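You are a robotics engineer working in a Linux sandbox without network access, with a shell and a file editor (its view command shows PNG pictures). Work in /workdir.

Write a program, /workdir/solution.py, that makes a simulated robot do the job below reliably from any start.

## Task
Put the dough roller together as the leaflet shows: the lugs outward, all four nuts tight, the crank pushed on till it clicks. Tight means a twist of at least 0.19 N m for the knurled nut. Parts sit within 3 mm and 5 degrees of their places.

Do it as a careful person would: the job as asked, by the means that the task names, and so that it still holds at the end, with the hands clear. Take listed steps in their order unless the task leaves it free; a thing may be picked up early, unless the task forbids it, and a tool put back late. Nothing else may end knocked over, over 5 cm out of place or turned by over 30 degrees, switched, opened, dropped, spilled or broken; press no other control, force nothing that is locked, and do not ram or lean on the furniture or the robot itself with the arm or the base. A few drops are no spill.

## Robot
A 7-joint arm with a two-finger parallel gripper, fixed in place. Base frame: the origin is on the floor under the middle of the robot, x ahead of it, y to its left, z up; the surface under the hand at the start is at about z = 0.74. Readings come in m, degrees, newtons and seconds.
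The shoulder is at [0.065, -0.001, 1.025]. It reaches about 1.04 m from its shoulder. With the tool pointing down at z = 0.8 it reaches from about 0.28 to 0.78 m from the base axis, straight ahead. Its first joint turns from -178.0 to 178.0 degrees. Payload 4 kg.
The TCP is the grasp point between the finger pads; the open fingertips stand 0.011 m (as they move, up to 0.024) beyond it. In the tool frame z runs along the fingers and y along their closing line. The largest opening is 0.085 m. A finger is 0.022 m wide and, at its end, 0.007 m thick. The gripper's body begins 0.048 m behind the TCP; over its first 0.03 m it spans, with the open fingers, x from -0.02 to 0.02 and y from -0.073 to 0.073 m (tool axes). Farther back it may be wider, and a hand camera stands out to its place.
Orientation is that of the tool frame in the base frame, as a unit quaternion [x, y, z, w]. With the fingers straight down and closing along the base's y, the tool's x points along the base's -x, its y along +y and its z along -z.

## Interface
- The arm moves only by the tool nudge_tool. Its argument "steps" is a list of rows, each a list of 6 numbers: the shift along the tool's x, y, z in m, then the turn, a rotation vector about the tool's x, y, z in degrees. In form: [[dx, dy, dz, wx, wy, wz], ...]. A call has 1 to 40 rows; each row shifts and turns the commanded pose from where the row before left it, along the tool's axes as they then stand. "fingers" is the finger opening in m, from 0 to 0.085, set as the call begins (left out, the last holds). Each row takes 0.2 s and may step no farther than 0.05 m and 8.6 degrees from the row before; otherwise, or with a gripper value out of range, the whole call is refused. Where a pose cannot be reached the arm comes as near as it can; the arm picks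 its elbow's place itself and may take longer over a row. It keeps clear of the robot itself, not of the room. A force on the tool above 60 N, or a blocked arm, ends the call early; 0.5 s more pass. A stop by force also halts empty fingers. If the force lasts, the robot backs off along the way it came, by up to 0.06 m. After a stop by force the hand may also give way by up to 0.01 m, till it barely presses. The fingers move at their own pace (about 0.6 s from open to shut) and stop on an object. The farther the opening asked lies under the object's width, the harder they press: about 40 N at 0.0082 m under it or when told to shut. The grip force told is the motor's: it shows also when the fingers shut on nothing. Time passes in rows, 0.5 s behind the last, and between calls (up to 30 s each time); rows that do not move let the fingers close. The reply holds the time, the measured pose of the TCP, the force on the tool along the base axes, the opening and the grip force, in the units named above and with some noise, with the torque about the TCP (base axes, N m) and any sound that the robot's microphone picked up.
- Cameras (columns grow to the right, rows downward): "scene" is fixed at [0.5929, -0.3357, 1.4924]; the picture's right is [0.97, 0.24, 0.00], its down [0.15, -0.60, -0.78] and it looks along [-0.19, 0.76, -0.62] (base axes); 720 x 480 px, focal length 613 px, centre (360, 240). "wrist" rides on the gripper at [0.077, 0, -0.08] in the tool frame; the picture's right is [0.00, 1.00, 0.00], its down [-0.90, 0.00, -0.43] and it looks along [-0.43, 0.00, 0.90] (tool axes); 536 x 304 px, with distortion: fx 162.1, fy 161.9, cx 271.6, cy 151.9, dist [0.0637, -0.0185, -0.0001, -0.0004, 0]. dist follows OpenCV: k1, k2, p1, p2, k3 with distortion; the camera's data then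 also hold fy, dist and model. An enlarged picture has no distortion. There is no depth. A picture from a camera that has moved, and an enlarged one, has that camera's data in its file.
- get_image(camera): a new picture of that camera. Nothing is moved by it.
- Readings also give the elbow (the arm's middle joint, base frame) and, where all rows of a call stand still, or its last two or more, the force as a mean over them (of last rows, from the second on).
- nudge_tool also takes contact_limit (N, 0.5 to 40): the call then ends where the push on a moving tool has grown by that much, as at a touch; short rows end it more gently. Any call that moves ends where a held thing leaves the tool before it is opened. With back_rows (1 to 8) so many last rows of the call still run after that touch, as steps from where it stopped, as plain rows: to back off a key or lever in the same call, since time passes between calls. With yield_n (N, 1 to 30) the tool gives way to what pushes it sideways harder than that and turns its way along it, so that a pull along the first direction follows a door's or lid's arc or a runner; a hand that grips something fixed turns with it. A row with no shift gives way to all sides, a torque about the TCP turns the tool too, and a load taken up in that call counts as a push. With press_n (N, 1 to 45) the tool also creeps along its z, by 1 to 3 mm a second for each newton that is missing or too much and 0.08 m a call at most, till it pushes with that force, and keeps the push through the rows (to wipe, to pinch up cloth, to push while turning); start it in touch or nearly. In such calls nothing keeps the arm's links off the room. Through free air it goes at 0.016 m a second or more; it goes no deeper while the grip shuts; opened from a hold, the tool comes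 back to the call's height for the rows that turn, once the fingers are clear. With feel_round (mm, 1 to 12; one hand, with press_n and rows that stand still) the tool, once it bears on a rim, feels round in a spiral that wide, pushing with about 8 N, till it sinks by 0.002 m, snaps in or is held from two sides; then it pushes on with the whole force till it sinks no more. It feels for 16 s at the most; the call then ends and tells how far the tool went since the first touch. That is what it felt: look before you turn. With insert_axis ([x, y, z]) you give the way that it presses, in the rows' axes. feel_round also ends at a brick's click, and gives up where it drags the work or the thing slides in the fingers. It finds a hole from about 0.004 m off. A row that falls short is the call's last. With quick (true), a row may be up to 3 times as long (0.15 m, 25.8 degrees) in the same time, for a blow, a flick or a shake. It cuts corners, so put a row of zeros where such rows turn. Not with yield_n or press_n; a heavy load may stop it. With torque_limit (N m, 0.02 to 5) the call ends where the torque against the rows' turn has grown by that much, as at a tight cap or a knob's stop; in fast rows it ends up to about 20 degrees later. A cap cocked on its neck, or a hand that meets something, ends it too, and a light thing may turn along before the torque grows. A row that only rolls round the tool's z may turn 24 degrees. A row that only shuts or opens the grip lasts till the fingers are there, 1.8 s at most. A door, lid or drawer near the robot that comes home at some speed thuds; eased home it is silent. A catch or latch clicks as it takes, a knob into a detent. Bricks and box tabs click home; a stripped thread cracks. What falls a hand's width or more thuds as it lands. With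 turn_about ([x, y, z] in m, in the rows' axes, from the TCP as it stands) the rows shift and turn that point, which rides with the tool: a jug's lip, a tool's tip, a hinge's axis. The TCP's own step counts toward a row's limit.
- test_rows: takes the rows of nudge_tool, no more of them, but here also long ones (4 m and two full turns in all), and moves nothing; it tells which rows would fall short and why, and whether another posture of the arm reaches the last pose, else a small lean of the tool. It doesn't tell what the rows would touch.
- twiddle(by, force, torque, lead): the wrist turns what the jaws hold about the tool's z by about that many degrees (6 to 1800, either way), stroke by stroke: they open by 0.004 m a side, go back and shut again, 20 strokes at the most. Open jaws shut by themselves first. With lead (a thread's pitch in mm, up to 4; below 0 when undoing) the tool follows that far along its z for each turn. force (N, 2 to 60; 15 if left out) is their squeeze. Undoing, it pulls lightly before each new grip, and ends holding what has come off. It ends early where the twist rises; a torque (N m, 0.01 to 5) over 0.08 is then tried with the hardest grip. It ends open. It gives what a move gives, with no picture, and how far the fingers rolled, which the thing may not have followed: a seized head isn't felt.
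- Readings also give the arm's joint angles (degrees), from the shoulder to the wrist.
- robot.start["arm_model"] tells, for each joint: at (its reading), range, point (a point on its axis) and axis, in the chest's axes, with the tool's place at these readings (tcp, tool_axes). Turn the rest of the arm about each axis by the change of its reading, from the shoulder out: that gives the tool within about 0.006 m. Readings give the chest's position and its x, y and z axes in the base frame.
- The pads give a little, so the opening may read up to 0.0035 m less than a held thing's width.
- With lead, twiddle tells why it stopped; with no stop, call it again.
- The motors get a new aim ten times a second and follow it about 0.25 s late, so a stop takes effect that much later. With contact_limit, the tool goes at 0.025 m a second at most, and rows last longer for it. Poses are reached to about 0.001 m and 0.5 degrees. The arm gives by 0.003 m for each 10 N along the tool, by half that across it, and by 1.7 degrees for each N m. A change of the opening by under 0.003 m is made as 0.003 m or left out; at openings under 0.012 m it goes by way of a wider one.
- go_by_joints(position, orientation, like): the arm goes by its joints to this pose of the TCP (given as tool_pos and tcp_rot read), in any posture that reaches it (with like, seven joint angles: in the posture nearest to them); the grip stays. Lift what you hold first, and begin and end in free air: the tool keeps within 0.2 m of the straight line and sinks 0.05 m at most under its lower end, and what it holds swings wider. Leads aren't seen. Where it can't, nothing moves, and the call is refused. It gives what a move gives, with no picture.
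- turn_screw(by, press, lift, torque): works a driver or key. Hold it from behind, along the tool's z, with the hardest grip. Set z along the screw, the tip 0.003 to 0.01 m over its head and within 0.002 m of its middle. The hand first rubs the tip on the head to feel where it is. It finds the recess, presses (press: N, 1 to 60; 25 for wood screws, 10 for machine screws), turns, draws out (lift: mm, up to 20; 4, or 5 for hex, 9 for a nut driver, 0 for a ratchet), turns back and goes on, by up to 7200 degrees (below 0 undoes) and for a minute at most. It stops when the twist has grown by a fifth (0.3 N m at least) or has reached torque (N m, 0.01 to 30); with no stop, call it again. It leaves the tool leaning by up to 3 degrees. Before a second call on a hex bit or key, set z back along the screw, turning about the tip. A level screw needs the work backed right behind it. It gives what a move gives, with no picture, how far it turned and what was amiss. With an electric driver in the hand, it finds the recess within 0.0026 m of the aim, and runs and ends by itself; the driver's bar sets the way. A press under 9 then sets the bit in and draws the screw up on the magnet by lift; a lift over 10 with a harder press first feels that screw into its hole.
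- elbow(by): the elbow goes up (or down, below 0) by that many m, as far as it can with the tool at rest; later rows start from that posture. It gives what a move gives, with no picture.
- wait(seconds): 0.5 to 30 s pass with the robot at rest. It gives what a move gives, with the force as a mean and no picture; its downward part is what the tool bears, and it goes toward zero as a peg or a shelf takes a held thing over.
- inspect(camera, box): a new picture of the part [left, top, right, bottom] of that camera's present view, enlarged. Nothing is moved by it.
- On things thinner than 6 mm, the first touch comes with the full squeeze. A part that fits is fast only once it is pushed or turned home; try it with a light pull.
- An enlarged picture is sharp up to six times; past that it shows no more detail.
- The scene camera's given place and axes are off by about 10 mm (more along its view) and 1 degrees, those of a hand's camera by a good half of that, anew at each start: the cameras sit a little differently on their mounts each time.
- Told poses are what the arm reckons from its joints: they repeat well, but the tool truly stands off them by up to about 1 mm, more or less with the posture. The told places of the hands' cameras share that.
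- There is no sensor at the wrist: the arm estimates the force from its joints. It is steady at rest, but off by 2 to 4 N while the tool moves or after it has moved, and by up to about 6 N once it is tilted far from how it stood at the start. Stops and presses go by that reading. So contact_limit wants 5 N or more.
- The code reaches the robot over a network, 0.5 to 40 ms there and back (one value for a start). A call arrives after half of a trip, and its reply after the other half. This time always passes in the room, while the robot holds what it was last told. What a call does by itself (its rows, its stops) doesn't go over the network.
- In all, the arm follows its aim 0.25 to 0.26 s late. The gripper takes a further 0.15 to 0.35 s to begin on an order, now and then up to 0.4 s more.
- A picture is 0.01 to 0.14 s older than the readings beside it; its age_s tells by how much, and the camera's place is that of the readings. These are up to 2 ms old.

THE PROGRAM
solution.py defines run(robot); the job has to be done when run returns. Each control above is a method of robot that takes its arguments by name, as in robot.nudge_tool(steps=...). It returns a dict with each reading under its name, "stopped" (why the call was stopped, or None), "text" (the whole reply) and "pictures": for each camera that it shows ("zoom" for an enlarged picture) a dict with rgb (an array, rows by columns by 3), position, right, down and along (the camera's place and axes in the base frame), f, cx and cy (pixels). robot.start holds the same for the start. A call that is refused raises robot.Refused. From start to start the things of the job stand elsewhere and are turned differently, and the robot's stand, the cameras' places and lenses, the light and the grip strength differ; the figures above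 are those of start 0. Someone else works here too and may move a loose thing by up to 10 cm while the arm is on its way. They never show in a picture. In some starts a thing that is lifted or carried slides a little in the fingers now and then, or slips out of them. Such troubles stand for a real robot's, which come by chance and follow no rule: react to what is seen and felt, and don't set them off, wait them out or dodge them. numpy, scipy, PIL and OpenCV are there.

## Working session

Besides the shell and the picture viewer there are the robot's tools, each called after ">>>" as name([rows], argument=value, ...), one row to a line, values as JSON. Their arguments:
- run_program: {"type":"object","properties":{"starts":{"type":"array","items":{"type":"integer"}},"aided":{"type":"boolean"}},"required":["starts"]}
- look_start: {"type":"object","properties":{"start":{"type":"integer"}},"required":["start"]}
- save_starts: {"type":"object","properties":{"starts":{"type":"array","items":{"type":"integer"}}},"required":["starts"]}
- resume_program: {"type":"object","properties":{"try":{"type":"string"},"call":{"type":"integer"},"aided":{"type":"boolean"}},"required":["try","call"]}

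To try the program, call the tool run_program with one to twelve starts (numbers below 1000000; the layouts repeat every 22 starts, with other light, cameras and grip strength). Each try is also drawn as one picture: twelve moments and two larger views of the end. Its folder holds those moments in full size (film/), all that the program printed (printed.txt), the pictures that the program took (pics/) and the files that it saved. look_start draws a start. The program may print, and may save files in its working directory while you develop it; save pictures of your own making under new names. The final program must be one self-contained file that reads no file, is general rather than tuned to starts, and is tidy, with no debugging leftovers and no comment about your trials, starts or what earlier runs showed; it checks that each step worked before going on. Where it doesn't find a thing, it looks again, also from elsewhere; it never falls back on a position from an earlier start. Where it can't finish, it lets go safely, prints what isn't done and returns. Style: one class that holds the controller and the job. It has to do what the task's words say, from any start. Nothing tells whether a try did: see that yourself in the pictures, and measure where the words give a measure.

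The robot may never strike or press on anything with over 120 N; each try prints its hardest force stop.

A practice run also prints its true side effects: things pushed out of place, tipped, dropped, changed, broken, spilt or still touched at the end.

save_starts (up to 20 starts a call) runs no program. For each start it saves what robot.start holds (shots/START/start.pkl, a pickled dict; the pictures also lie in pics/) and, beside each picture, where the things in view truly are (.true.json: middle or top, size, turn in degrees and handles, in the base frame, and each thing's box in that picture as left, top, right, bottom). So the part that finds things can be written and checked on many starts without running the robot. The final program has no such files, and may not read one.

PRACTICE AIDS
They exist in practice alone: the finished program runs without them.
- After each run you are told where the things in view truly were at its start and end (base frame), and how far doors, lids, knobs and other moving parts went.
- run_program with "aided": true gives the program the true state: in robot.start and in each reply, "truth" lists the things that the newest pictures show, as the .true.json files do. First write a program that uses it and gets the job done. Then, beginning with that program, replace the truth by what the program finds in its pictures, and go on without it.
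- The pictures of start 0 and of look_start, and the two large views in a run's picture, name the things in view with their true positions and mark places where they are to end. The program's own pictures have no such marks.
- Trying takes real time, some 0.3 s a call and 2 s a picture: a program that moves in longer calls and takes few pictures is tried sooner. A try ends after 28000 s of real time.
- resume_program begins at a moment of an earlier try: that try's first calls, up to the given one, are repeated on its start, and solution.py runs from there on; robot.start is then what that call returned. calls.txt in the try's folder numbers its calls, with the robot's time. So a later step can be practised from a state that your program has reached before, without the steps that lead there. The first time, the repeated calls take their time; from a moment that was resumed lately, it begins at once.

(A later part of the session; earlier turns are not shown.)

>>> run_program(starts=[20,21,1000,1001,1003,1005])

```text
start 20: the program ran to its end; ended at 2070 s after 642 calls; force stops 0; side effects: none; picture: runs/020_start20/film.png
truly, at the start (base frame, m): brass bush middle [0.368, -0.182, 0.75], turned 177.0 degrees; brass bush middle [0.369, -0.072, 0.75], turned 87.0 degrees; spacer block middle [0.475, -0.154, 0.763], turned 17.0 degrees; spacer block middle [0.688, 0.091, 0.763], turned -81.0 degrees; pressure block middle [0.346, -0.258, 0.75], turned -77.0 degrees; pressure block middle [0.642, -0.422, 0.75], turned -88.0 degrees; driving roller middle [0.484, 0.299, 0.774], turned 177.0 degrees; idle roller middle [0.575, 0.313, 0.774], turned 177.0 degrees; bearing bridge middle [0.693, 0.18, 0.746], turned -108.0 degrees;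 bearing bridge middle [0.371, 0.376, 0.746], turned 108.0 degrees; knurled nut middle [0.365, 0.274, 0.748], turned 11.0 degrees; knurled nut middle [0.37, 0.021, 0.748], turned -107.0 degrees; knurled nut middle [0.591, -0.265, 0.748], turned 143.0 degrees; knurled nut middle [0.416, -0.347, 0.748], turned 48.0 degrees; crank middle [0.7, -0.243, 0.752], turned 21.0 degrees
truly, at the end (base frame, m): brass bush middle [0.54, -0.106, 0.82], turned -90.0 degrees; brass bush middle [0.54, 0.106, 0.82], turned 90.0 degrees; spacer block middle [0.54, -0.106, 0.853], turned -90.0 degrees; spacer block middle [0.54, 0.106, 0.853], turned 90.0 degrees; pressure block middle [0.54, 0.106, 0.886], turned 90.0 degrees; pressure block middle [0.54, -0.106, 0.886], turned -90.0 degrees; driving roller middle [0.54, -0.017, 0.83], turned -180.0 degrees; idle roller middle [0.54, -0.001, 0.875], turned 180.0 degrees; bearing bridge middle [0.54, 0.097, 0.902], turned -90.0 degrees; bearing bridge middle [0.54, -0.098, 0.902], turned 90.0 degrees; knurled nut middle [0.569, 0.097, 0.916], turned 30.0 degrees; knurled nut middle [0.569, -0.097, 0.916], turned -59.0 degrees; knurled nut middle [0.511, -0.097, 0.916], turned -141.0 degrees; knurled nut middle [0.511, 0.097, 0.916], turned 155.0 degrees; crank middle [0.547, -0.174, 0.797], turned 0.0 degrees
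bush: the fingers did not close on the bush as they should
The dough roller is put together.

start 21: the program ran to its end; ended at 1918 s after 588 calls; force stops 0; side effects: none; picture: runs/020_start21/film.png
truly, at the start (base frame, m): brass bush middle [0.451, 0.091, 0.75], turned 36.0 degrees; brass bush middle [0.646, 0.243, 0.75], turned -179.0 degrees; spacer block middle [0.439, 0.222, 0.763], turned -7.0 degrees; spacer block middle [0.656, 0.147, 0.763], turned 35.0 degrees; pressure block middle [0.837, 0.232, 0.75], turned -57.0 degrees; pressure block middle [0.749, -0.049, 0.75], turned 34.0 degrees; driving roller middle [0.269, 0.561, 0.774], turned -163.0 degrees; idle roller middle [0.35, 0.605, 0.774], turned -163.0 degrees; bearing bridge middle [0.092, 0.504, 0.746], turned 14.0 degrees; bearing bridge middle [0.165, 0.391, 0.746], turned -58.0 degrees; knurled nut middle [0.345, 0.33, 0.748], turned -152.0 degrees; knurled nut middle [0.617, 0.496, 0.748], turned -12.0 degrees; knurled nut middle [0.238, 0.363, 0.748], turned -134.0 degrees; knurled nut middle [0.55, 0.501, 0.748], turned 112.0 degrees; crank middle [0.731, 0.321, 0.752], turned 36.0 degrees
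truly, at the end (base frame, m): brass bush middle [0.563, 0.271, 0.82], turned -45.0 degrees; spacer block middle [0.563, 0.272, 0.853], turned -45.0 degrees; pressure block middle [0.563, 0.271, 0.886], turned -45.0 degrees; pressure block middle [0.413, 0.421, 0.886], turned 135.0 degrees; driving roller middle [0.5, 0.334, 0.829], turned -135.0 degrees; idle roller middle [0.488, 0.347, 0.875], turned -135.0 degrees; bearing bridge middle [0.419, 0.416, 0.902], turned -45.0 degrees; bearing bridge middle [0.557, 0.278, 0.902], turned -45.0 degrees; knurled nut middle [0.399, 0.394, 0.916], turned -151.0 degrees; knurled nut middle [0.536, 0.257, 0.916], turned 23.0 degrees; knurled nut middle [0.44, 0.435, 0.916], turned -87.0 degrees; knurled nut middle [0.577, 0.298, 0.916], turned 12.0 degrees; crank middle [0.615, 0.227, 0.797], turned 45.0 degrees
The dough roller is put together.

start 1000: the program ran to its end; ended at 392 s after 247 calls; force stops 0; side effects: none; picture: runs/020_start1000/film.png
truly, at the start (base frame, m): brass bush middle [0.458, -0.601, 0.75], turned 147.0 degrees; brass bush middle [0.253, -0.62, 0.75], turned -77.0 degrees; spacer block middle [0.331, -0.401, 0.763], turned -167.0 degrees; spacer block middle [0.334, -0.509, 0.763], turned 58.0 degrees; pressure block middle [0.564, -0.552, 0.75], turned 160.0 degrees; pressure block middle [0.258, -0.464, 0.75], turned 87.0 degrees; driving roller middle [0.399, -0.092, 0.774], turned 178.0 degrees; idle roller middle [0.489, -0.076, 0.774], turned 178.0 degrees; bearing bridge middle [0.256, -0.039, 0.746], turned -111.0 degrees; bearing bridge middle [0.265, -0.322, 0.746], turned 80.0 degrees; knurled nut middle [0.297, 0.071, 0.748], turned 1.0 degrees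; knurled nut middle [0.532, -0.245, 0.748], turned 30.0 degrees; knurled nut middle [0.572, -0.34, 0.748], turned 16.0 degrees; knurled nut middle [0.323, -0.593, 0.748], turned 167.0 degrees; crank middle [0.499, -0.71, 0.752], turned 8.0 degrees
truly, at the end (base frame, m): brass bush middle [0.44, -0.294, 0.82], turned 90.0 degrees; brass bush middle [0.308, -0.605, 0.759], turned -28.0 degrees; spacer block middle [0.331, -0.401, 0.763], turned -167.0 degrees; spacer block middle [0.334, -0.509, 0.763], turned 58.0 degrees; pressure block middle [0.564, -0.552, 0.75], turned 160.0 degrees; pressure block middle [0.258, -0.464, 0.75], turned 87.0 degrees; driving roller middle [0.399, -0.092, 0.774], turned 178.0 degrees; idle roller middle [0.489, -0.076, 0.774], turned 178.0 degrees; bearing bridge middle [0.256, -0.039, 0.746], turned -111.0 degrees; bearing bridge middle [0.265, -0.322, 0.746], turned 80.0 degrees; knurled nut middle [0.297, 0.071, 0.748], turned 1.0 degrees; knurled nut middle [0.532, -0.245, 0.748], turned 30.0 degrees; knurled nut middle [0.572, -0.34, 0.748], turned 16.0 degrees; knurled nut middle [0.323, -0.592, 0.748], turned 167.0 degrees; crank middle [0.499, -0.71, 0.752], turned 8.0 degrees
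bush: the bush has left the fingers
Not finished: no bush was found that could be taken. Still to fit: 1 x bush, 1 x driving roller, 2 x spacer, 1 x idle roller, 2 x pressure block, 2 x bridge, 4 x nut, 1 x crank

start 1001: the program ran to its end; ended at 1824 s after 532 calls; force stops 0; side effects: none; picture: runs/020_start1001/film.png
truly, at the start (base frame, m): brass bush middle [0.644, 0.016, 0.75], turned 162.0 degrees; brass bush middle [0.404, 0.219, 0.75], turned -79.0 degrees; spacer block middle [0.594, 0.143, 0.763], turned -25.0 degrees; spacer block middle [0.624, 0.264, 0.763], turned 70.0 degrees; pressure block middle [0.886, 0.343, 0.75], turned 96.0 degrees; pressure block middle [0.516, 0.207, 0.75], turned 116.0 degrees; driving roller middle [0.198, 0.572, 0.774], turned -135.0 degrees; idle roller middle [0.248, 0.649, 0.774], turned -135.0 degrees; bearing bridge middle [0.105, 0.518, 0.746], turned -152.0 degrees; bearing bridge middle [0.401, 0.601, 0.746], turned -107.0 degrees; knurled nut middle [0.494, 0.543, 0.748], turned -36.0 degrees; knurled nut middle [0.058, 0.471, 0.748], turned -152.0 degrees; knurled nut middle [0.493, 0.143, 0.748], turned 20.0 degrees; knurled nut middle [0.599, 0.329, 0.748], turned -116.0 degrees; crank middle [0.73, 0.323, 0.752], turned 67.0 degrees
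truly, at the end (base frame, m): brass bush middle [0.377, 0.457, 0.82], turned 135.0 degrees; brass bush middle [0.527, 0.306, 0.82], turned -45.0 degrees; spacer block middle [0.528, 0.306, 0.853], turned -45.0 degrees; spacer block middle [0.378, 0.457, 0.853], turned 135.0 degrees; pressure block middle [0.528, 0.306, 0.886], turned -45.0 degrees; pressure block middle [0.378, 0.457, 0.886], turned 135.0 degrees; driving roller middle [0.465, 0.369, 0.829], turned -135.0 degrees; idle roller middle [0.453, 0.382, 0.875], turned -135.0 degrees; bearing bridge middle [0.384, 0.451, 0.902], turned 135.0 degrees; bearing bridge middle [0.522, 0.313, 0.902], turned -45.0 degrees; knurled nut middle [0.501, 0.293, 0.916], turned -78.0 degrees; knurled nut middle [0.364, 0.43, 0.916], turned -135.0 degrees; knurled nut middle [0.405, 0.471, 0.916], turned 118.0 degrees; knurled nut middle [0.542, 0.334, 0.916], turned -24.0 degrees; crank middle [0.579, 0.261, 0.797], turned 45.0 degrees
The dough roller is put together.

start 1003: the program ran to its end; ended at 1859 s after 556 calls; force stops 0; side effects: none; picture: runs/020_start1003/film.png
truly, at the start (base frame, m): brass bush middle [0.411, 0.009, 0.75], turned -165.0 degrees; brass bush middle [0.595, -0.231, 0.75], turned -89.0 degrees; spacer block middle [0.752, 0.15, 0.763], turned 56.0 degrees; spacer block middle [0.734, -0.083, 0.763], turned -152.0 degrees; pressure block middle [0.772, 0.014, 0.75], turned -29.0 degrees; pressure block middle [0.841, -0.239, 0.75], turned 89.0 degrees; driving roller middle [0.495, 0.274, 0.774], turned -166.0 degrees; idle roller middle [0.578, 0.314, 0.774], turned -166.0 degrees; bearing bridge middle [0.374, 0.242, 0.746], turned 31.0 degrees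; bearing bridge middle [0.722, 0.342, 0.746], turned -26.0 degrees; knurled nut middle [0.419, 0.464, 0.748], turned 145.0 degrees; knurled nut middle [0.364, 0.445, 0.748], turned -175.0 degrees; knurled nut middle [0.413, -0.298, 0.748], turned -84.0 degrees; knurled nut middle [0.621, -0.117, 0.748], turned -15.0 degrees; crank middle [0.718, -0.207, 0.752], turned 32.0 degrees
truly, at the end (base frame, m): brass bush middle [0.59, -0.056, 0.82], turned -90.0 degrees; brass bush middle [0.59, 0.156, 0.82], turned 90.0 degrees; spacer block middle [0.59, -0.056, 0.853], turned -90.0 degrees; spacer block middle [0.59, 0.156, 0.853], turned 90.0 degrees; pressure block middle [0.59, 0.156, 0.886], turned 90.0 degrees; pressure block middle [0.59, -0.056, 0.886], turned -90.0 degrees; driving roller middle [0.59, 0.032, 0.829], turned 180.0 degrees; idle roller middle [0.59, 0.052, 0.875], turned 0.0 degrees; bearing bridge middle [0.59, -0.048, 0.902], turned -90.0 degrees; bearing bridge middle [0.591, 0.148, 0.902], turned -90.0 degrees; knurled nut middle [0.561, -0.047, 0.916], turned 132.0 degrees; knurled nut middle [0.561, 0.147, 0.916], turned -174.0 degrees; knurled nut middle [0.619, 0.147, 0.916], turned 22.0 degrees; knurled nut middle [0.619, -0.047, 0.916], turned 47.0 degrees; crank middle [0.597, -0.125, 0.797], turned 0.0 degrees
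The dough roller is put together.

start 1005: the program ran to its end; ended at 1781 s after 501 calls; force stops 0; side effects: none; picture: runs/020_start1005/film.png
truly, at the start (base frame, m): brass bush middle [0.57, -0.14, 0.75], turned -81.0 degrees; brass bush middle [0.433, -0.332, 0.75], turned -18.0 degrees; spacer block middle [0.355, -0.112, 0.763], turned -9.0 degrees; spacer block middle [0.449, -0.053, 0.763], turned -70.0 degrees; pressure block middle [0.406, -0.237, 0.75], turned 57.0 degrees; pressure block middle [0.613, -0.065, 0.75], turned 117.0 degrees; driving roller middle [0.538, 0.426, 0.774], turned 161.0 degrees; idle roller middle [0.629, 0.414, 0.774], turned 161.0 degrees; bearing bridge middle [0.394, 0.565, 0.746], turned 14.0 degrees; bearing bridge middle [0.445, 0.262, 0.746], turned -86.0 degrees; knurled nut middle [0.519, 0.257, 0.748], turned -87.0 degrees; knurled nut middle [0.441, 0.094, 0.748], turned 5.0 degrees; knurled nut middle [0.385, 0.126, 0.748], turned -173.0 degrees; knurled nut middle [0.759, 0.068, 0.748], turned -101.0 degrees; crank middle [0.718, -0.191, 0.752], turned -3.0 degrees; roller cradle middle [0.585, 0.429, 0.758], turned -109.0 degrees
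truly, at the end (base frame, m): brass bush middle [0.54, -0.006, 0.82], turned -90.0 degrees; spacer block middle [0.54, -0.006, 0.853], turned -90.0 degrees; pressure block middle [0.54, 0.206, 0.886], turned 90.0 degrees; pressure block middle [0.54, -0.006, 0.886], turned -90.0 degrees; driving roller middle [0.54, 0.082, 0.829], turned -180.0 degrees; idle roller middle [0.54, 0.1, 0.875], turned -180.0 degrees; bearing bridge middle [0.54, 0.002, 0.902], turned -90.0 degrees; bearing bridge middle [0.54, 0.198, 0.902], turned -90.0 degrees; knurled nut middle [0.569, 0.003, 0.916], turned -102.0 degrees; knurled nut middle [0.511, 0.003, 0.916], turned -112.0 degrees; knurled nut middle [0.511, 0.197, 0.916], turned -117.0 degrees; knurled nut middle [0.569, 0.197, 0.916], turned -23.0 degrees; crank middle [0.545, -0.075, 0.797], turned 0.0 degrees
The dough roller is put together.
```

View /workdir/runs/020_start1003/film.png

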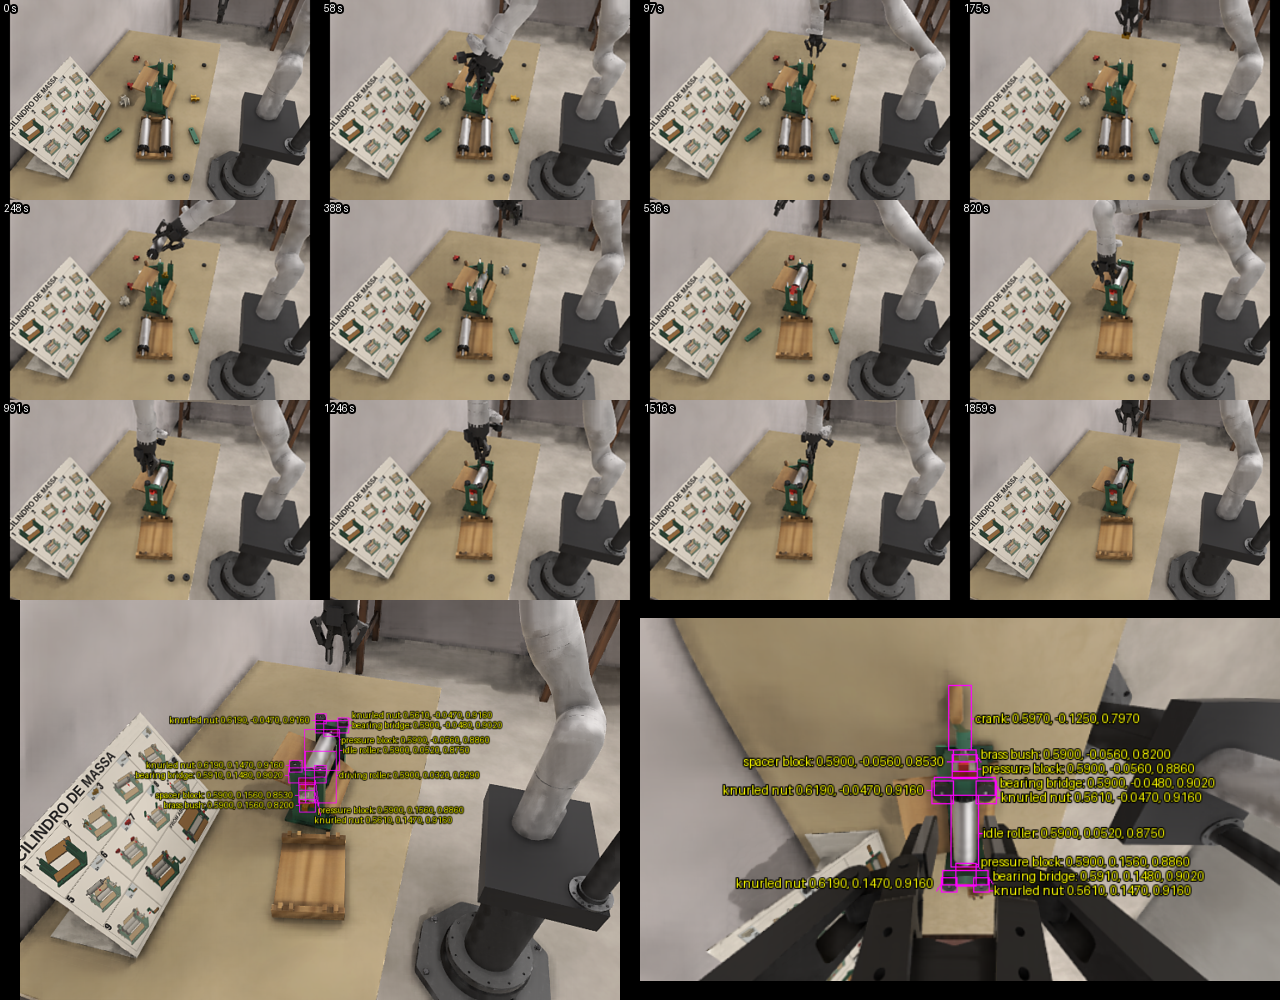

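```bash
cd /workdir
ls runs/020_start1003/pics | grep png | tr '\n' ' ' | cut -c1-3000; echo; ls runs/020_start1000/pics | grep png | tr '\n' ' '; echo; head -c 1500 runs/020_start1000/calls.txt
```

```text
000_scene.png 000_wrist.png 001_scene.png 005_wrist.png 007_zoom.png 011_zoom.png 017_zoom.png 023_zoom.png 029_zoom.png 035_zoom.png 042_wrist.png 043_zoom.png 044_zoom.png 045_zoom.png 046_zoom.png 047_zoom.png 048_zoom.png 049_zoom.png 050_zoom.png 051_zoom.png 052_zoom.png 057_wrist.png 058_zoom.png 059_zoom.png 060_zoom.png 061_zoom.png 062_zoom.png 063_zoom.png 068_wrist.png 069_zoom.png 074_wrist.png 075_zoom.png 076_zoom.png 077_zoom.png 078_zoom.png 079_zoom.png 080_zoom.png 081_zoom.png 086_wrist.png 087_zoom.png 088_zoom.png 092_zoom.png 099_zoom.png 103_zoom.png 115_zoom.png 121_wrist.png 124_zoom.png 131_zoom.png 135_zoom.png 147_zoom.png 153_wrist.png 154_zoom.png 155_zoom.png 156_wrist.png 157_zoom.png 161_zoom.png 167_zoom.png 171_zoom.png 174_zoom.png 180_zoom.png 185_wrist.png 186_zoom.png 187_zoom.png 190_zoom.png 197_zoom.png 200_zoom.png 209_zoom.png 214_wrist.png 217_zoom.png 222_wrist.png 225_zoom.png 231_zoom.png 242_wrist.png 245_zoom.png 251_zoom.png 255_zoom.png 261_zoom.png 265_wrist.png 269_zoom.png 275_zoom.png 278_zoom.png 286_zoom.png 290_zoom.png 294_wrist.png 298_zoom.png 304_zoom.png 307_zoom.png 317_zoom.png 321_wrist.png 324_zoom.png 330_wrist.png 334_wrist.png 335_zoom.png 340_wrist.png 341_zoom.png 346_wrist.png 347_zoom.png 352_wrist.png 353_zoom.png 356_zoom.png 362_zoom.png 366_zoom.png 372_zoom.png 376_wrist.png 379_zoom.png 386_zoom.png 389_zoom.png 396_zoom.png 400_wrist.png 404_zoom.png 410_zoom.png 413_zoom.png 423_zoom.png 428_wrist.png 431_zoom.png 437_zoom.png 440_zoom.png 462_zoom.png 466_wrist.png 469_zoom.png 475_zoom.png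 478_zoom.png 496_zoom.png 501_wrist.png 504_zoom.png 510_zoom.png 513_zoom.png 534_zoom.png 538_wrist.png 541_zoom.png 547_zoom.png 556_wrist.png 559_zoom.png 565_zoom.png 568_zoom.png 588_zoom.png 592_wrist.png 593_zoom.png 596_zoom.png 602_zoom.png 605_zoom.png 616_zoom.png 

000_scene.png 000_wrist.png 001_scene.png 005_wrist.png 008_zoom.png 012_zoom.png 018_zoom.png 024_zoom.png 030_zoom.png 036_zoom.png 043_wrist.png 044_zoom.png 045_zoom.png 046_zoom.png 047_zoom.png 048_zoom.png 049_zoom.png 050_zoom.png 051_zoom.png 052_zoom.png 053_zoom.png 054_zoom.png 055_zoom.png 056_zoom.png 061_wrist.png 062_zoom.png 063_zoom.png 064_zoom.png 065_zoom.png 066_zoom.png 071_wrist.png 076_wrist.png 077_zoom.png 078_zoom.png 083_wrist.png 084_zoom.png 089_wrist.png 094_wrist.png 099_wrist.png 104_wrist.png 105_zoom.png 111_wrist.png 112_zoom.png 119_wrist.png 120_zoom.png 126_wrist.png 127_zoom.png 130_wrist.png 131_zoom.png 137_wrist.png 138_zoom.png 144_wrist.png 145_zoom.png 150_wrist.png 151_zoom.png 154_zoom.png 161_zoom.png 165_zoom.png 176_zoom.png 181_wrist.png 184_zoom.png 195_wrist.png 200_wrist.png 201_zoom.png 206_wrist.png 207_zoom.png 213_wrist.png 214_zoom.png 218_wrist.png 222_wrist.png 223_zoom.png 229_wrist.png 230_zoom.png 235_wrist.png 236_zoom.png 242_wrist.png 243_zoom.png 249_wrist.png 250_zoom.png 255_wrist.png 256_zoom.png 262_wrist.png 266_wrist.png 267_zoom.png 272_wrist.png 273_zoom.png 279_wrist.png 280_zoom.png 
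1 0.1 s get_image
2 7.8 s go_by_joints
3 8.5 s nudge_tool
4 8.5 s get_image
5 9.7 s go_by_joints
6 10.4 s nudge_tool
7 10.4 s inspect
8 15.5 s go_by_joints
9 16.8 s nudge_tool
10 16.9 s inspect
11 18.2 s nudge_tool
12 18.9 s nudge_tool
13 21.3 s go_by_joints
14 22.6 s nudge_tool
15 22.6 s inspect
16 23.9 s nudge_tool
17 24.6 s nudge_tool
18 35.5 s go_by_joints
19 36.9 s nudge_tool
20 36.9 s inspect
21 38.2 s nudge_tool
22 38.9 s nudge_tool
23 41.3 s go_by_joints
24 42.6 s nudge_tool
25 42.6 s inspect
26 43.8 s nudge_tool
27 44.6 s nudge_tool
28 51.0 s go_by_joints
29 52.3 s nudge_tool
30 52.3 s inspect
31 54.0 s nudge_tool
32 54.6 s nudge_tool
33 55.4 s nudge_tool
34 58.0 s go_by_joints
35 58.9 s nudge_tool
36 58.9 s get_image
37 59.0 s inspect
38 59.5 s inspect
39 60.0 s inspect
40 60.1 s inspect
41 60.7 s inspect
42 60.8 s inspect
43 60.9 s inspect
44 61.1 s inspect
45 61.6 s inspect
46 62.0 s inspect
47 62.2 s inspect
48 62.2 s inspect
49 62.3 s inspect
50 63.0 s nudge_tool
51 67.0 s go_by_joints
52 67.9 s nudge_tool
53 67.9 s get_image
54 68.0 s inspect
55 68.3 s inspect
56 68.5 s inspect
57 68.6 s inspect
58 68.7 s inspect
59 69.5 s nudge_tool
60 71.9 s go_by_joints
61 73.0 s nudge_tool
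62 73.0 s get_image
63 73.7 s nudge_tool
64 78.5 s go_by_joints
65 79.4 s nudge_tool
66 79.4 s get_image
67 79.5 s inspect
68 79.6 s inspect
69 80.5 s nudge_tool
70 83.5 s go_by_joints
71 84.4 s nudge_tool
72 84.4 s get_image
73 84.5 s inspect
74 86.5 s nudge_tool
75 90.0 s go_by_joints
7
```

```bash
cd /workdir; ls; ls runs | tail -20; wc -l src/*.py
```

```text
__pycache__
build.sh
dev
pics
runs
shots
solution.py
src
start0
017_start8
017_start9
018_start12
018_start13
018_start14
018_start18
018_start8
018_start9
019_start15
019_start16
019_start17
019_start18
019_start19
019_start6
020_start1000
020_start1001
020_start1003
020_start1005
020_start20
020_start21
   20 src/a_head.py
  198 src/b_geom.py
  128 src/c_models.py
  354 src/d_vision.py
  220 src/e_plan.py
  913 src/f_job.py
 1833 total
```

```bash
cd /workdir; cat src/a_head.py src/b_geom.py src/c_models.py
```

```text
"""Puts the dough roller together as its leaflet shows.

Every thing is modelled as a few convex solids. The models serve three ends: their edges are fitted
to the pictures of the hand camera, they hide one another in those pictures, and they keep the hand
clear of the room. Lengths are in metres unless marked mm; poses are 4 x 4 matrices.
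"""
import re
from functools import lru_cache
from heapq import heappop, heappush
from itertools import product
from types import SimpleNamespace as Record

import cv2
import numpy as np
from scipy.spatial import ConvexHull
from scipy.spatial.transform import Rotation

MM = 0.001
UP = np.array([0.0, 0.0, 1.0])
COLOURS = ("green", "red", "brass", "pale", "black", "wood")


# ---------------------------------------------------------------- poses

def shift(x=0.0, y=0.0, z=0.0):
    pose = np.eye(4)
    pose[:3, 3] = x, y, z
    return pose


def turn(axis, degrees):
    i, j = {"x": (1, 2), "y": (2, 0), "z": (0, 1)}[axis]
    c, s = np.cos(np.radians(degrees)), np.sin(np.radians(degrees))
    pose = np.eye(4)
    pose[i, i], pose[i, j], pose[j, i], pose[j, j] = c, -s, s, c
    return pose


def twist(vector):
    """The pose of a shift and a rotation vector (radians)."""
    pose = shift(*vector[:3])
    pose[:3, :3] = cv2.Rodrigues(np.array(vector[3:], float))[0]
    return pose


def inverse(pose):
    back = np.eye(4)
    back[:3, :3] = pose[:3, :3].T
    back[:3, 3] = -pose[:3, :3].T @ pose[:3, 3]
    return back


def carry(pose, points):
    return np.asarray(points, float) @ pose[:3, :3].T + pose[:3, 3]


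def rotation_vector(matrix):
    return cv2.Rodrigues(matrix[:3, :3])[0][:, 0]


def gap(a, b):
    """How far two poses lie apart: (metres, degrees)."""
    return (np.linalg.norm(a[:3, 3] - b[:3, 3]),
            np.degrees(np.linalg.norm(rotation_vector(a[:3, :3].T @ b[:3, :3]))))


def wrap(degrees):
    return (degrees + 180.0) % 360.0 - 180.0


def heading(vector):
    return np.degrees(np.arctan2(vector[1], vector[0]))


def angle_between(a, b):
    return np.degrees(np.arccos(np.clip(np.dot(a, b), -1, 1)))


def unit(vector):
    return np.asarray(vector, float) / np.linalg.norm(vector)


def blend(a, b, share):
    """The pose that lies this share of the way from a to b."""
    pose = twist(np.r_[0, 0, 0, rotation_vector(b[:3, :3] @ a[:3, :3].T) * share]) @ a
    pose[:3, 3] = a[:3, 3] + (b[:3, 3] - a[:3, 3]) * share
    return pose


def between(a, b, step, degrees=6.0):
    """Poses in even steps from a (left out) to b."""
    distance, angle = gap(a, b)
    count = int(max(1, np.ceil(distance / step), np.ceil(angle / degrees)))
    return [blend(a, b, k / count) for k in range(1, count + 1)]


# ---------------------------------------------------------------- solids (given in mm)

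def box(xs, ys, zs, bevel=0.0):
    corners = np.array(list(product(sorted(xs), sorted(ys), sorted(zs))), float)
    if not bevel:
        return corners
    inward = np.sign(corners.mean(0) - corners) * bevel
    return np.vstack([corners + inward * (1 - np.eye(3)[axis]) for axis in range(3)])


def lathe(profile, axis, at=(0.0, 0.0), sides=32):
    """A turned solid; profile holds (place along the axis, radius)."""
    angle = (np.arange(sides) + 0.5) * 2 * np.pi / sides
    grow = 3 / (2 + np.cos(np.pi / sides))
    points = np.vstack([np.c_[np.full(sides, float(along)), at[0] + grow * radius * np.cos(angle),
                              at[1] + grow * radius * np.sin(angle)] for along, radius in profile])
    return points if axis == "x" else points[:, [1, 2, 0]]


def slab(outline, xs):
    """An outline in y and z, drawn out along x."""
    return np.array([(x, y, z) for x in xs for y, z in outline], float)


def rim(x, y, z, radius, up):
    """The edge of a round hole in a level face."""
    angle = np.linspace(0, 2 * np.pi, 17)
    points = np.c_[x + radius * np.cos(angle), y + radius * np.sin(angle), np.full(17, z)]
    points[:, :2] += (points[:, :2] - (x, y)) * 0.02
    return [(a, b, (0, 0, up)) for a, b in zip(points, points[1:])]


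def facets(points):
    """The planes of a convex solid, and its edges with the normals of their two faces."""
    hull = ConvexHull(points)
    planes = hull.equations
    edges = []
    for i, (corners, others) in enumerate(zip(hull.simplices, hull.neighbors)):
        for k, j in enumerate(others):
            if i < j and planes[i, :3] @ planes[j, :3] < 0.99999:
                a, b = points[np.delete(corners, k)]
                edges.append((a, b, planes[i, :3], planes[j, :3]))
    return planes[np.unique(planes.round(6), axis=0, return_index=True)[1]], edges


def make_shape(solids, colours=("black",), lines=(), hollow=None, spacing=1.5, inset=1.2):
    """A shape from convex solids; the last colour named goes for the remaining ones.

    lines are further edges on its faces; hollow tells which points are cut away; inset is how far
    inside its outline it shows its own colour.
    """
    planes, rows = [], []
    found = [facets(np.asarray(points, float) * MM) for points in solids]
    drawn = [(np.array(a) * MM, np.array(b) * MM, np.array(n, float), np.array(n, float))
             for a, b, n in lines]
    for owner, (faces, edges) in enumerate(found + [(None, drawn)]):
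        if faces is not None:
            planes.append(faces)
        for a, b, first, second in edges:
            length = np.linalg.norm(b - a)
            count = max(1, round(length / (spacing * MM)))
            kind = 2 if faces is None else int(first @ second < 0.68)
            rest = np.r_[(b - a) / length, first, second, kind, owner, length / count]
            rows += [np.r_[a + (b - a) * (k + 0.5) / count, rest] for k in range(count)]
    rows = np.array(rows)
    shape = Record(planes=np.vstack(planes), corners=[np.asarray(p, float) * MM for p in solids],
                   first=np.cumsum([0] + [len(p) for p in planes[:-1]]), inset=inset * MM)
    buried = distances(shape, rows[:, :3]) < 0.02 * MM
    buried &= rows[:, 13:14] != np.arange(len(solids))
    keep = ~buried.any(1)
    if hollow:
        keep &= ~hollow(rows[:, :3] / MM)
    rows = rows[keep | (rows[:, 12] == 2)]
    shape.points, shape.tangents = rows[:, :3], rows[:, 3:6]
    shape.left, shape.right = rows[:, 6:9], rows[:, 9:12]
    shape.sharp, shape.lengths = rows[:, 12] > 0, rows[:, 14]
    shape.tints = [colours[min(k, len(colours) - 1)] for k in range(len(solids) + 1)]
    shape.colours = np.array([COLOURS.index(name) for name in shape.tints])[rows[:, 13].astype(int)]
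    shape.vertices = corners = np.vstack(shape.corners)
    shape.low, shape.high = corners.min(0), corners.max(0)
    shape.middle = (shape.low + shape.high) / 2
    shape.radius = np.linalg.norm(corners - shape.middle, axis=1).max()
    probes = np.vstack([corners, shape.points])
    shape.probes = probes[np.unique((probes / (3 * MM)).round(), axis=0, return_index=True)[1]]
    return shape


def distances(shape, points):
    """For each point and solid, how far the point lies outside of the solid's planes."""
    return np.maximum.reduceat(points @ shape.planes[:, :3].T + shape.planes[:, 3], shape.first, 1)


def hidden(shape, points, eye):
    """Which points the shape hides from the eye (all in the shape's frame)."""
    start = points @ shape.planes[:, :3].T + shape.planes[:, 3] + 0.05 * MM
    slope = shape.planes[:, :3] @ eye + shape.planes[:, 3] + 0.05 * MM - start
    slope[slope == 0] = 1e-12
    cross = -start / slope
    enter = np.maximum.reduceat(np.where(slope < 0, cross, 0.0), shape.first, 1)
    leave = np.minimum.reduceat(np.where(slope > 0, cross, 1.0), shape.first, 1)
    return (np.maximum(enter, 0) < np.minimum(leave, 1)).any(1)


def lowest(shape, pose):
    return (shape.vertices @ pose[2, :3]).min() + pose[2, 3]


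def clearance(shape, pose, others, enough=0.02):
    """The least distance between a shape and other (shape, pose) pairs, up to enough."""
    least = enough
    for other, place in others:
        relative = inverse(place) @ pose
        if np.linalg.norm(carry(relative, shape.middle) - other.middle) > shape.radius + other.radius + least:
            continue
        for points, solid in ((carry(relative, shape.probes), other),
                              (carry(inverse(relative), other.probes), shape)):
            points = points[((points > solid.low - least) & (points < solid.high + least)).all(1)]
            if len(points):
                least = min(least, distances(solid, points).min())
        if least <= 0:
            break
    return least


# ---------------------------------------------------------------- the things (mm)
# The frame's x runs along the rollers toward the crank, its y from the low board to the high one.
# A block's x points to its lug. Rollers and the crank have their origin on the shaft's axis.

CHEEK, STUD, POST_TOP, STUD_TOP = 97.0, 29.0, 156.0, 182.0
SHAFT_END, BORE = 148.0, 16.0
BLOCKS = {"bush": (20.0, 0.6, 12.8), "spacer": (46.0, 17.0, 29.0), "pressure block": (20.0, 7.0, 19.4)}
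ROLLERS = {"driving roller": SHAFT_END, "idle roller": 110.0}
COLOUR_OF = {"bush": "brass", "spacer": "pale", "pressure block": "red", "bridge": "green", "nut": "black",
             "crank": "green", "driving roller": "pale", "idle roller": "pale"}
CRADLE_AXIS, CRADLE_LANE = 34.0, 45.0


def frame_shape():
    solids = [slab([(31.3, 105.2), (113.6, 125.7), (115.0, 119.9), (32.7, 99.4)], (-88.8, 88.8)),
              slab([(-68.0, 36.7), (-27.4, 65.2), (-24.0, 60.3), (-64.6, 31.8)], (-88.8, 88.8))]
    solids += [lathe([(POST_TOP - 0.1, 3), (STUD_TOP - 1.6, 3), (STUD_TOP - 0.1, 1.9)], "z", at, 12)
               for at in product((-CHEEK, CHEEK), (-STUD, STUD))]
    solids.append(box((-111.8, 111.8), (-59.8, 59.8), (0, 9.8), 1.0))
    for side in (-1, 1):
        xs = side * CHEEK + np.array([-7.95, 7.95])
        solids.append(box(xs, (-39.9, 39.9), (9.8, 70.1), 0.6))
        solids += [box(xs, (end * 12.45, end * 39.9), (70.1, POST_TOP - 0.1), 0.6) for end in (-1, 1)]
    return make_shape(solids, ["wood"] * 2 + ["pale"] * 4 + ["green"], spacing=2.5)


def block_shape(kind):
    height, lug_low, lug_high = BLOCKS[kind]
    solids = [box((8.5, 13.25), (-18, 18), (0, height)), box((-13.25, -8.5), (-18, 18), (0, height)),
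              box((-8.5, 8.5), (-12, 12), (0, height)),
              box((13.25, 31), (-7.45, 7.45), (lug_low, lug_high), 0.8)]
    grooves = {"bush": [(height, 1)], "spacer": [(height, 1), (0, -1)], "pressure block": [(0, -1)]}[kind]
    lines = [((-13.25, y, z), (13.25, y, z), (0, 0, up)) for z, up in grooves for y in (-6.33, 6.33)]
    for (z, up), x in product(grooves, (-13.25, 13.25)):
        arc = [(x, 6.33 * np.cos(a), z - up * 6.33 * np.sin(a)) for a in np.linspace(0, np.pi, 9)]
        lines += [(a, b, (np.sign(x), 0, 0)) for a, b in zip(arc, arc[1:])]

    def hollow(points):
        return np.any([np.hypot(points[:, 1], points[:, 2] - z) < 6.4 for z, _ in grooves], axis=0)

    return make_shape(solids, [COLOUR_OF[kind]], lines, hollow, 1.0)


def roller_solids(end, phase):
    tooth = slab([(-3.0, 20), (3.0, 20), (1.3, 25.3), (-1.3, 25.3)], (-82.5, -70.8))
    return [lathe([(-69.2, 22), (69.2, 22)], "x", sides=40), lathe([(69.2, 11), (82, 11)], "x", sides=24),
            lathe([(82, 6), (end - 1.5, 6), (end - 0.2, 4.8)], "x", sides=16),
            lathe([(-110, 4.8), (-108.7, 6), (-82.5, 6)], "x", sides=16),
            lathe([(-82.5, 20.6), (-70.8, 20.6)], "x", sides=16)
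            ] + [carry(turn("x", 22.5 * k + phase), tooth) for k in range(16)]


def cradle_shape():
    solids = [box((-104, 104), (-72, 72), (0, 6))]
    for side in (-1, 1):
        xs = side * 90, side * 104
        solids.append(box(xs, (-75, 75), (6, 28), 0.7))
        solids += [box(xs, (y + way * 7, y + way * 15), (28, 37), 0.7) for y in (-45, 45) for way in (-1, 1)]
    return make_shape(solids, ["wood"], spacing=2.5)


def bridge_shape():
    bends = np.radians(np.arange(0, 91, 22.5))
    outline = [(sx * (5.9 + 5.1 * np.cos(a)), sy * (36.9 + 5.1 * np.sin(a)))
               for sx in (-1, 1) for sy in (-1, 1) for a in bends]
    holes = [line for y in (-STUD, STUD) for z, up in ((0, -1), (12, 1)) for line in rim(0, y, z, 3.4, up)]
    return make_shape([[(x, y, z) for x, y in outline for z in (0, 12)]], ["green"], holes, spacing=1.0)


def nut_shape():
    return make_shape([lathe([(4.8, 13.1), (16, 13.1)], "z"), lathe([(0, 7), (4.8, 7)], "z", sides=24)],
                      ["black"], rim(0, 0, 16, 3.3, 1) + rim(0, 0, 0, 3.3, -1), spacing=1.0)


def crank_shape():
    return make_shape([lathe([(0, 12.05), (25.8, 12.05)], "x"), box((17.6, 25.7), (0, 71.8), (-6.2, 6.2), 1.0),
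                       lathe([(25.7, 7.9), (31.5, 12.05), (81, 12.05), (86.8, 7.9)], "x", (65.8, 0))],
                      ["green", "green", "wood"], spacing=1.2)


def leaflet_shape():
    sheet = carry(turn("x", 60), box((-210, 210), (0, 297), (0, 3)))
    return make_shape([sheet], ["pale"], spacing=5.0)


@lru_cache(None)
def shape_of(kind):
    if kind in BLOCKS:
        return block_shape(kind)
    if kind in ROLLERS:
        return make_shape(roller_solids(ROLLERS[kind], 11.25 * (kind == "idle roller")),
                          ["pale"] * 4 + ["black"], spacing=2.0, inset=6.0)
    return {"frame": frame_shape, "cradle": cradle_shape, "bridge": bridge_shape, "nut": nut_shape,
            "crank": crank_shape, "leaflet": leaflet_shape}[kind]()


def finger_rise(opening):
    """How far the fingers move forward as they close to this opening (mm)."""
    return np.sqrt(57.5 ** 2 - (37 - (85 - opening) / 2) ** 2) - 44.0


@lru_cache(None)
def hand_shape(opening, whole=True):
    """The fingers at this opening (mm) in the tool's frame; whole adds body, cameras and wrist."""
    half, rise = opening / 2, finger_rise(opening)
    swing = np.radians(40.1) - np.arcsin((half - 5.5) / 57.5)
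    knee = np.array([30.6, -83.5]) + 31.8 * np.array([np.cos(swing - 0.13), np.sin(swing - 0.13)])
    heel, joint = np.array([half + 25.7, rise - 40]), np.array([half + 7.7, rise - 33.5])

    def link(a, b, radius, width):
        ring = radius * np.array([(np.cos(t), np.sin(t)) for t in np.arange(8) * np.pi / 4])
        return slab(np.vstack([a + ring, b + ring]), (-width, width))

    finger = [box((-11, 11), (half, half + 7.5), (rise - 26.5, rise + 11)),
              slab([(half + 7.5, rise), (half + 12.5, rise - 3), (half + 2, rise - 27), (half + 4, rise - 39),
                    heel + (-2, -6), heel + (6, -1), heel + (4, 5)], (-8, 8)),
              link(joint, np.array([13.2, -77.5]), 6, 19.5), link(heel, knee, 6.5, 13.5),
              link(knee, np.array([30.6, -83.5]), 6.5, 8)]
    solids = finger + [points * (1, -1, 1) for points in finger]
    solids.append(np.vstack([box((-18, 18), (-19, 19), (-63, -64)), lathe([(-85, 37.5), (-105, 38)], "z", sides=12)]))
    if whole:
        solids += [lathe([(-105, 38), (-150, 39)], "z", sides=12), lathe([(-150, 42), (-260, 46)], "z", sides=12),
                   box((-58, -36), (-20, 20), (-133, -88)), box((36, 74), (-47, 47), (-166, -132)),
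                   box((36, 70), (-8, 8), (-115, -95)),
                   carry(shift(77, 0, -80) @ turn("y", -25.4), box((-16, 16), (-16, 16), (-28, 2)))]
    return make_shape(solids, spacing=3.0)
```

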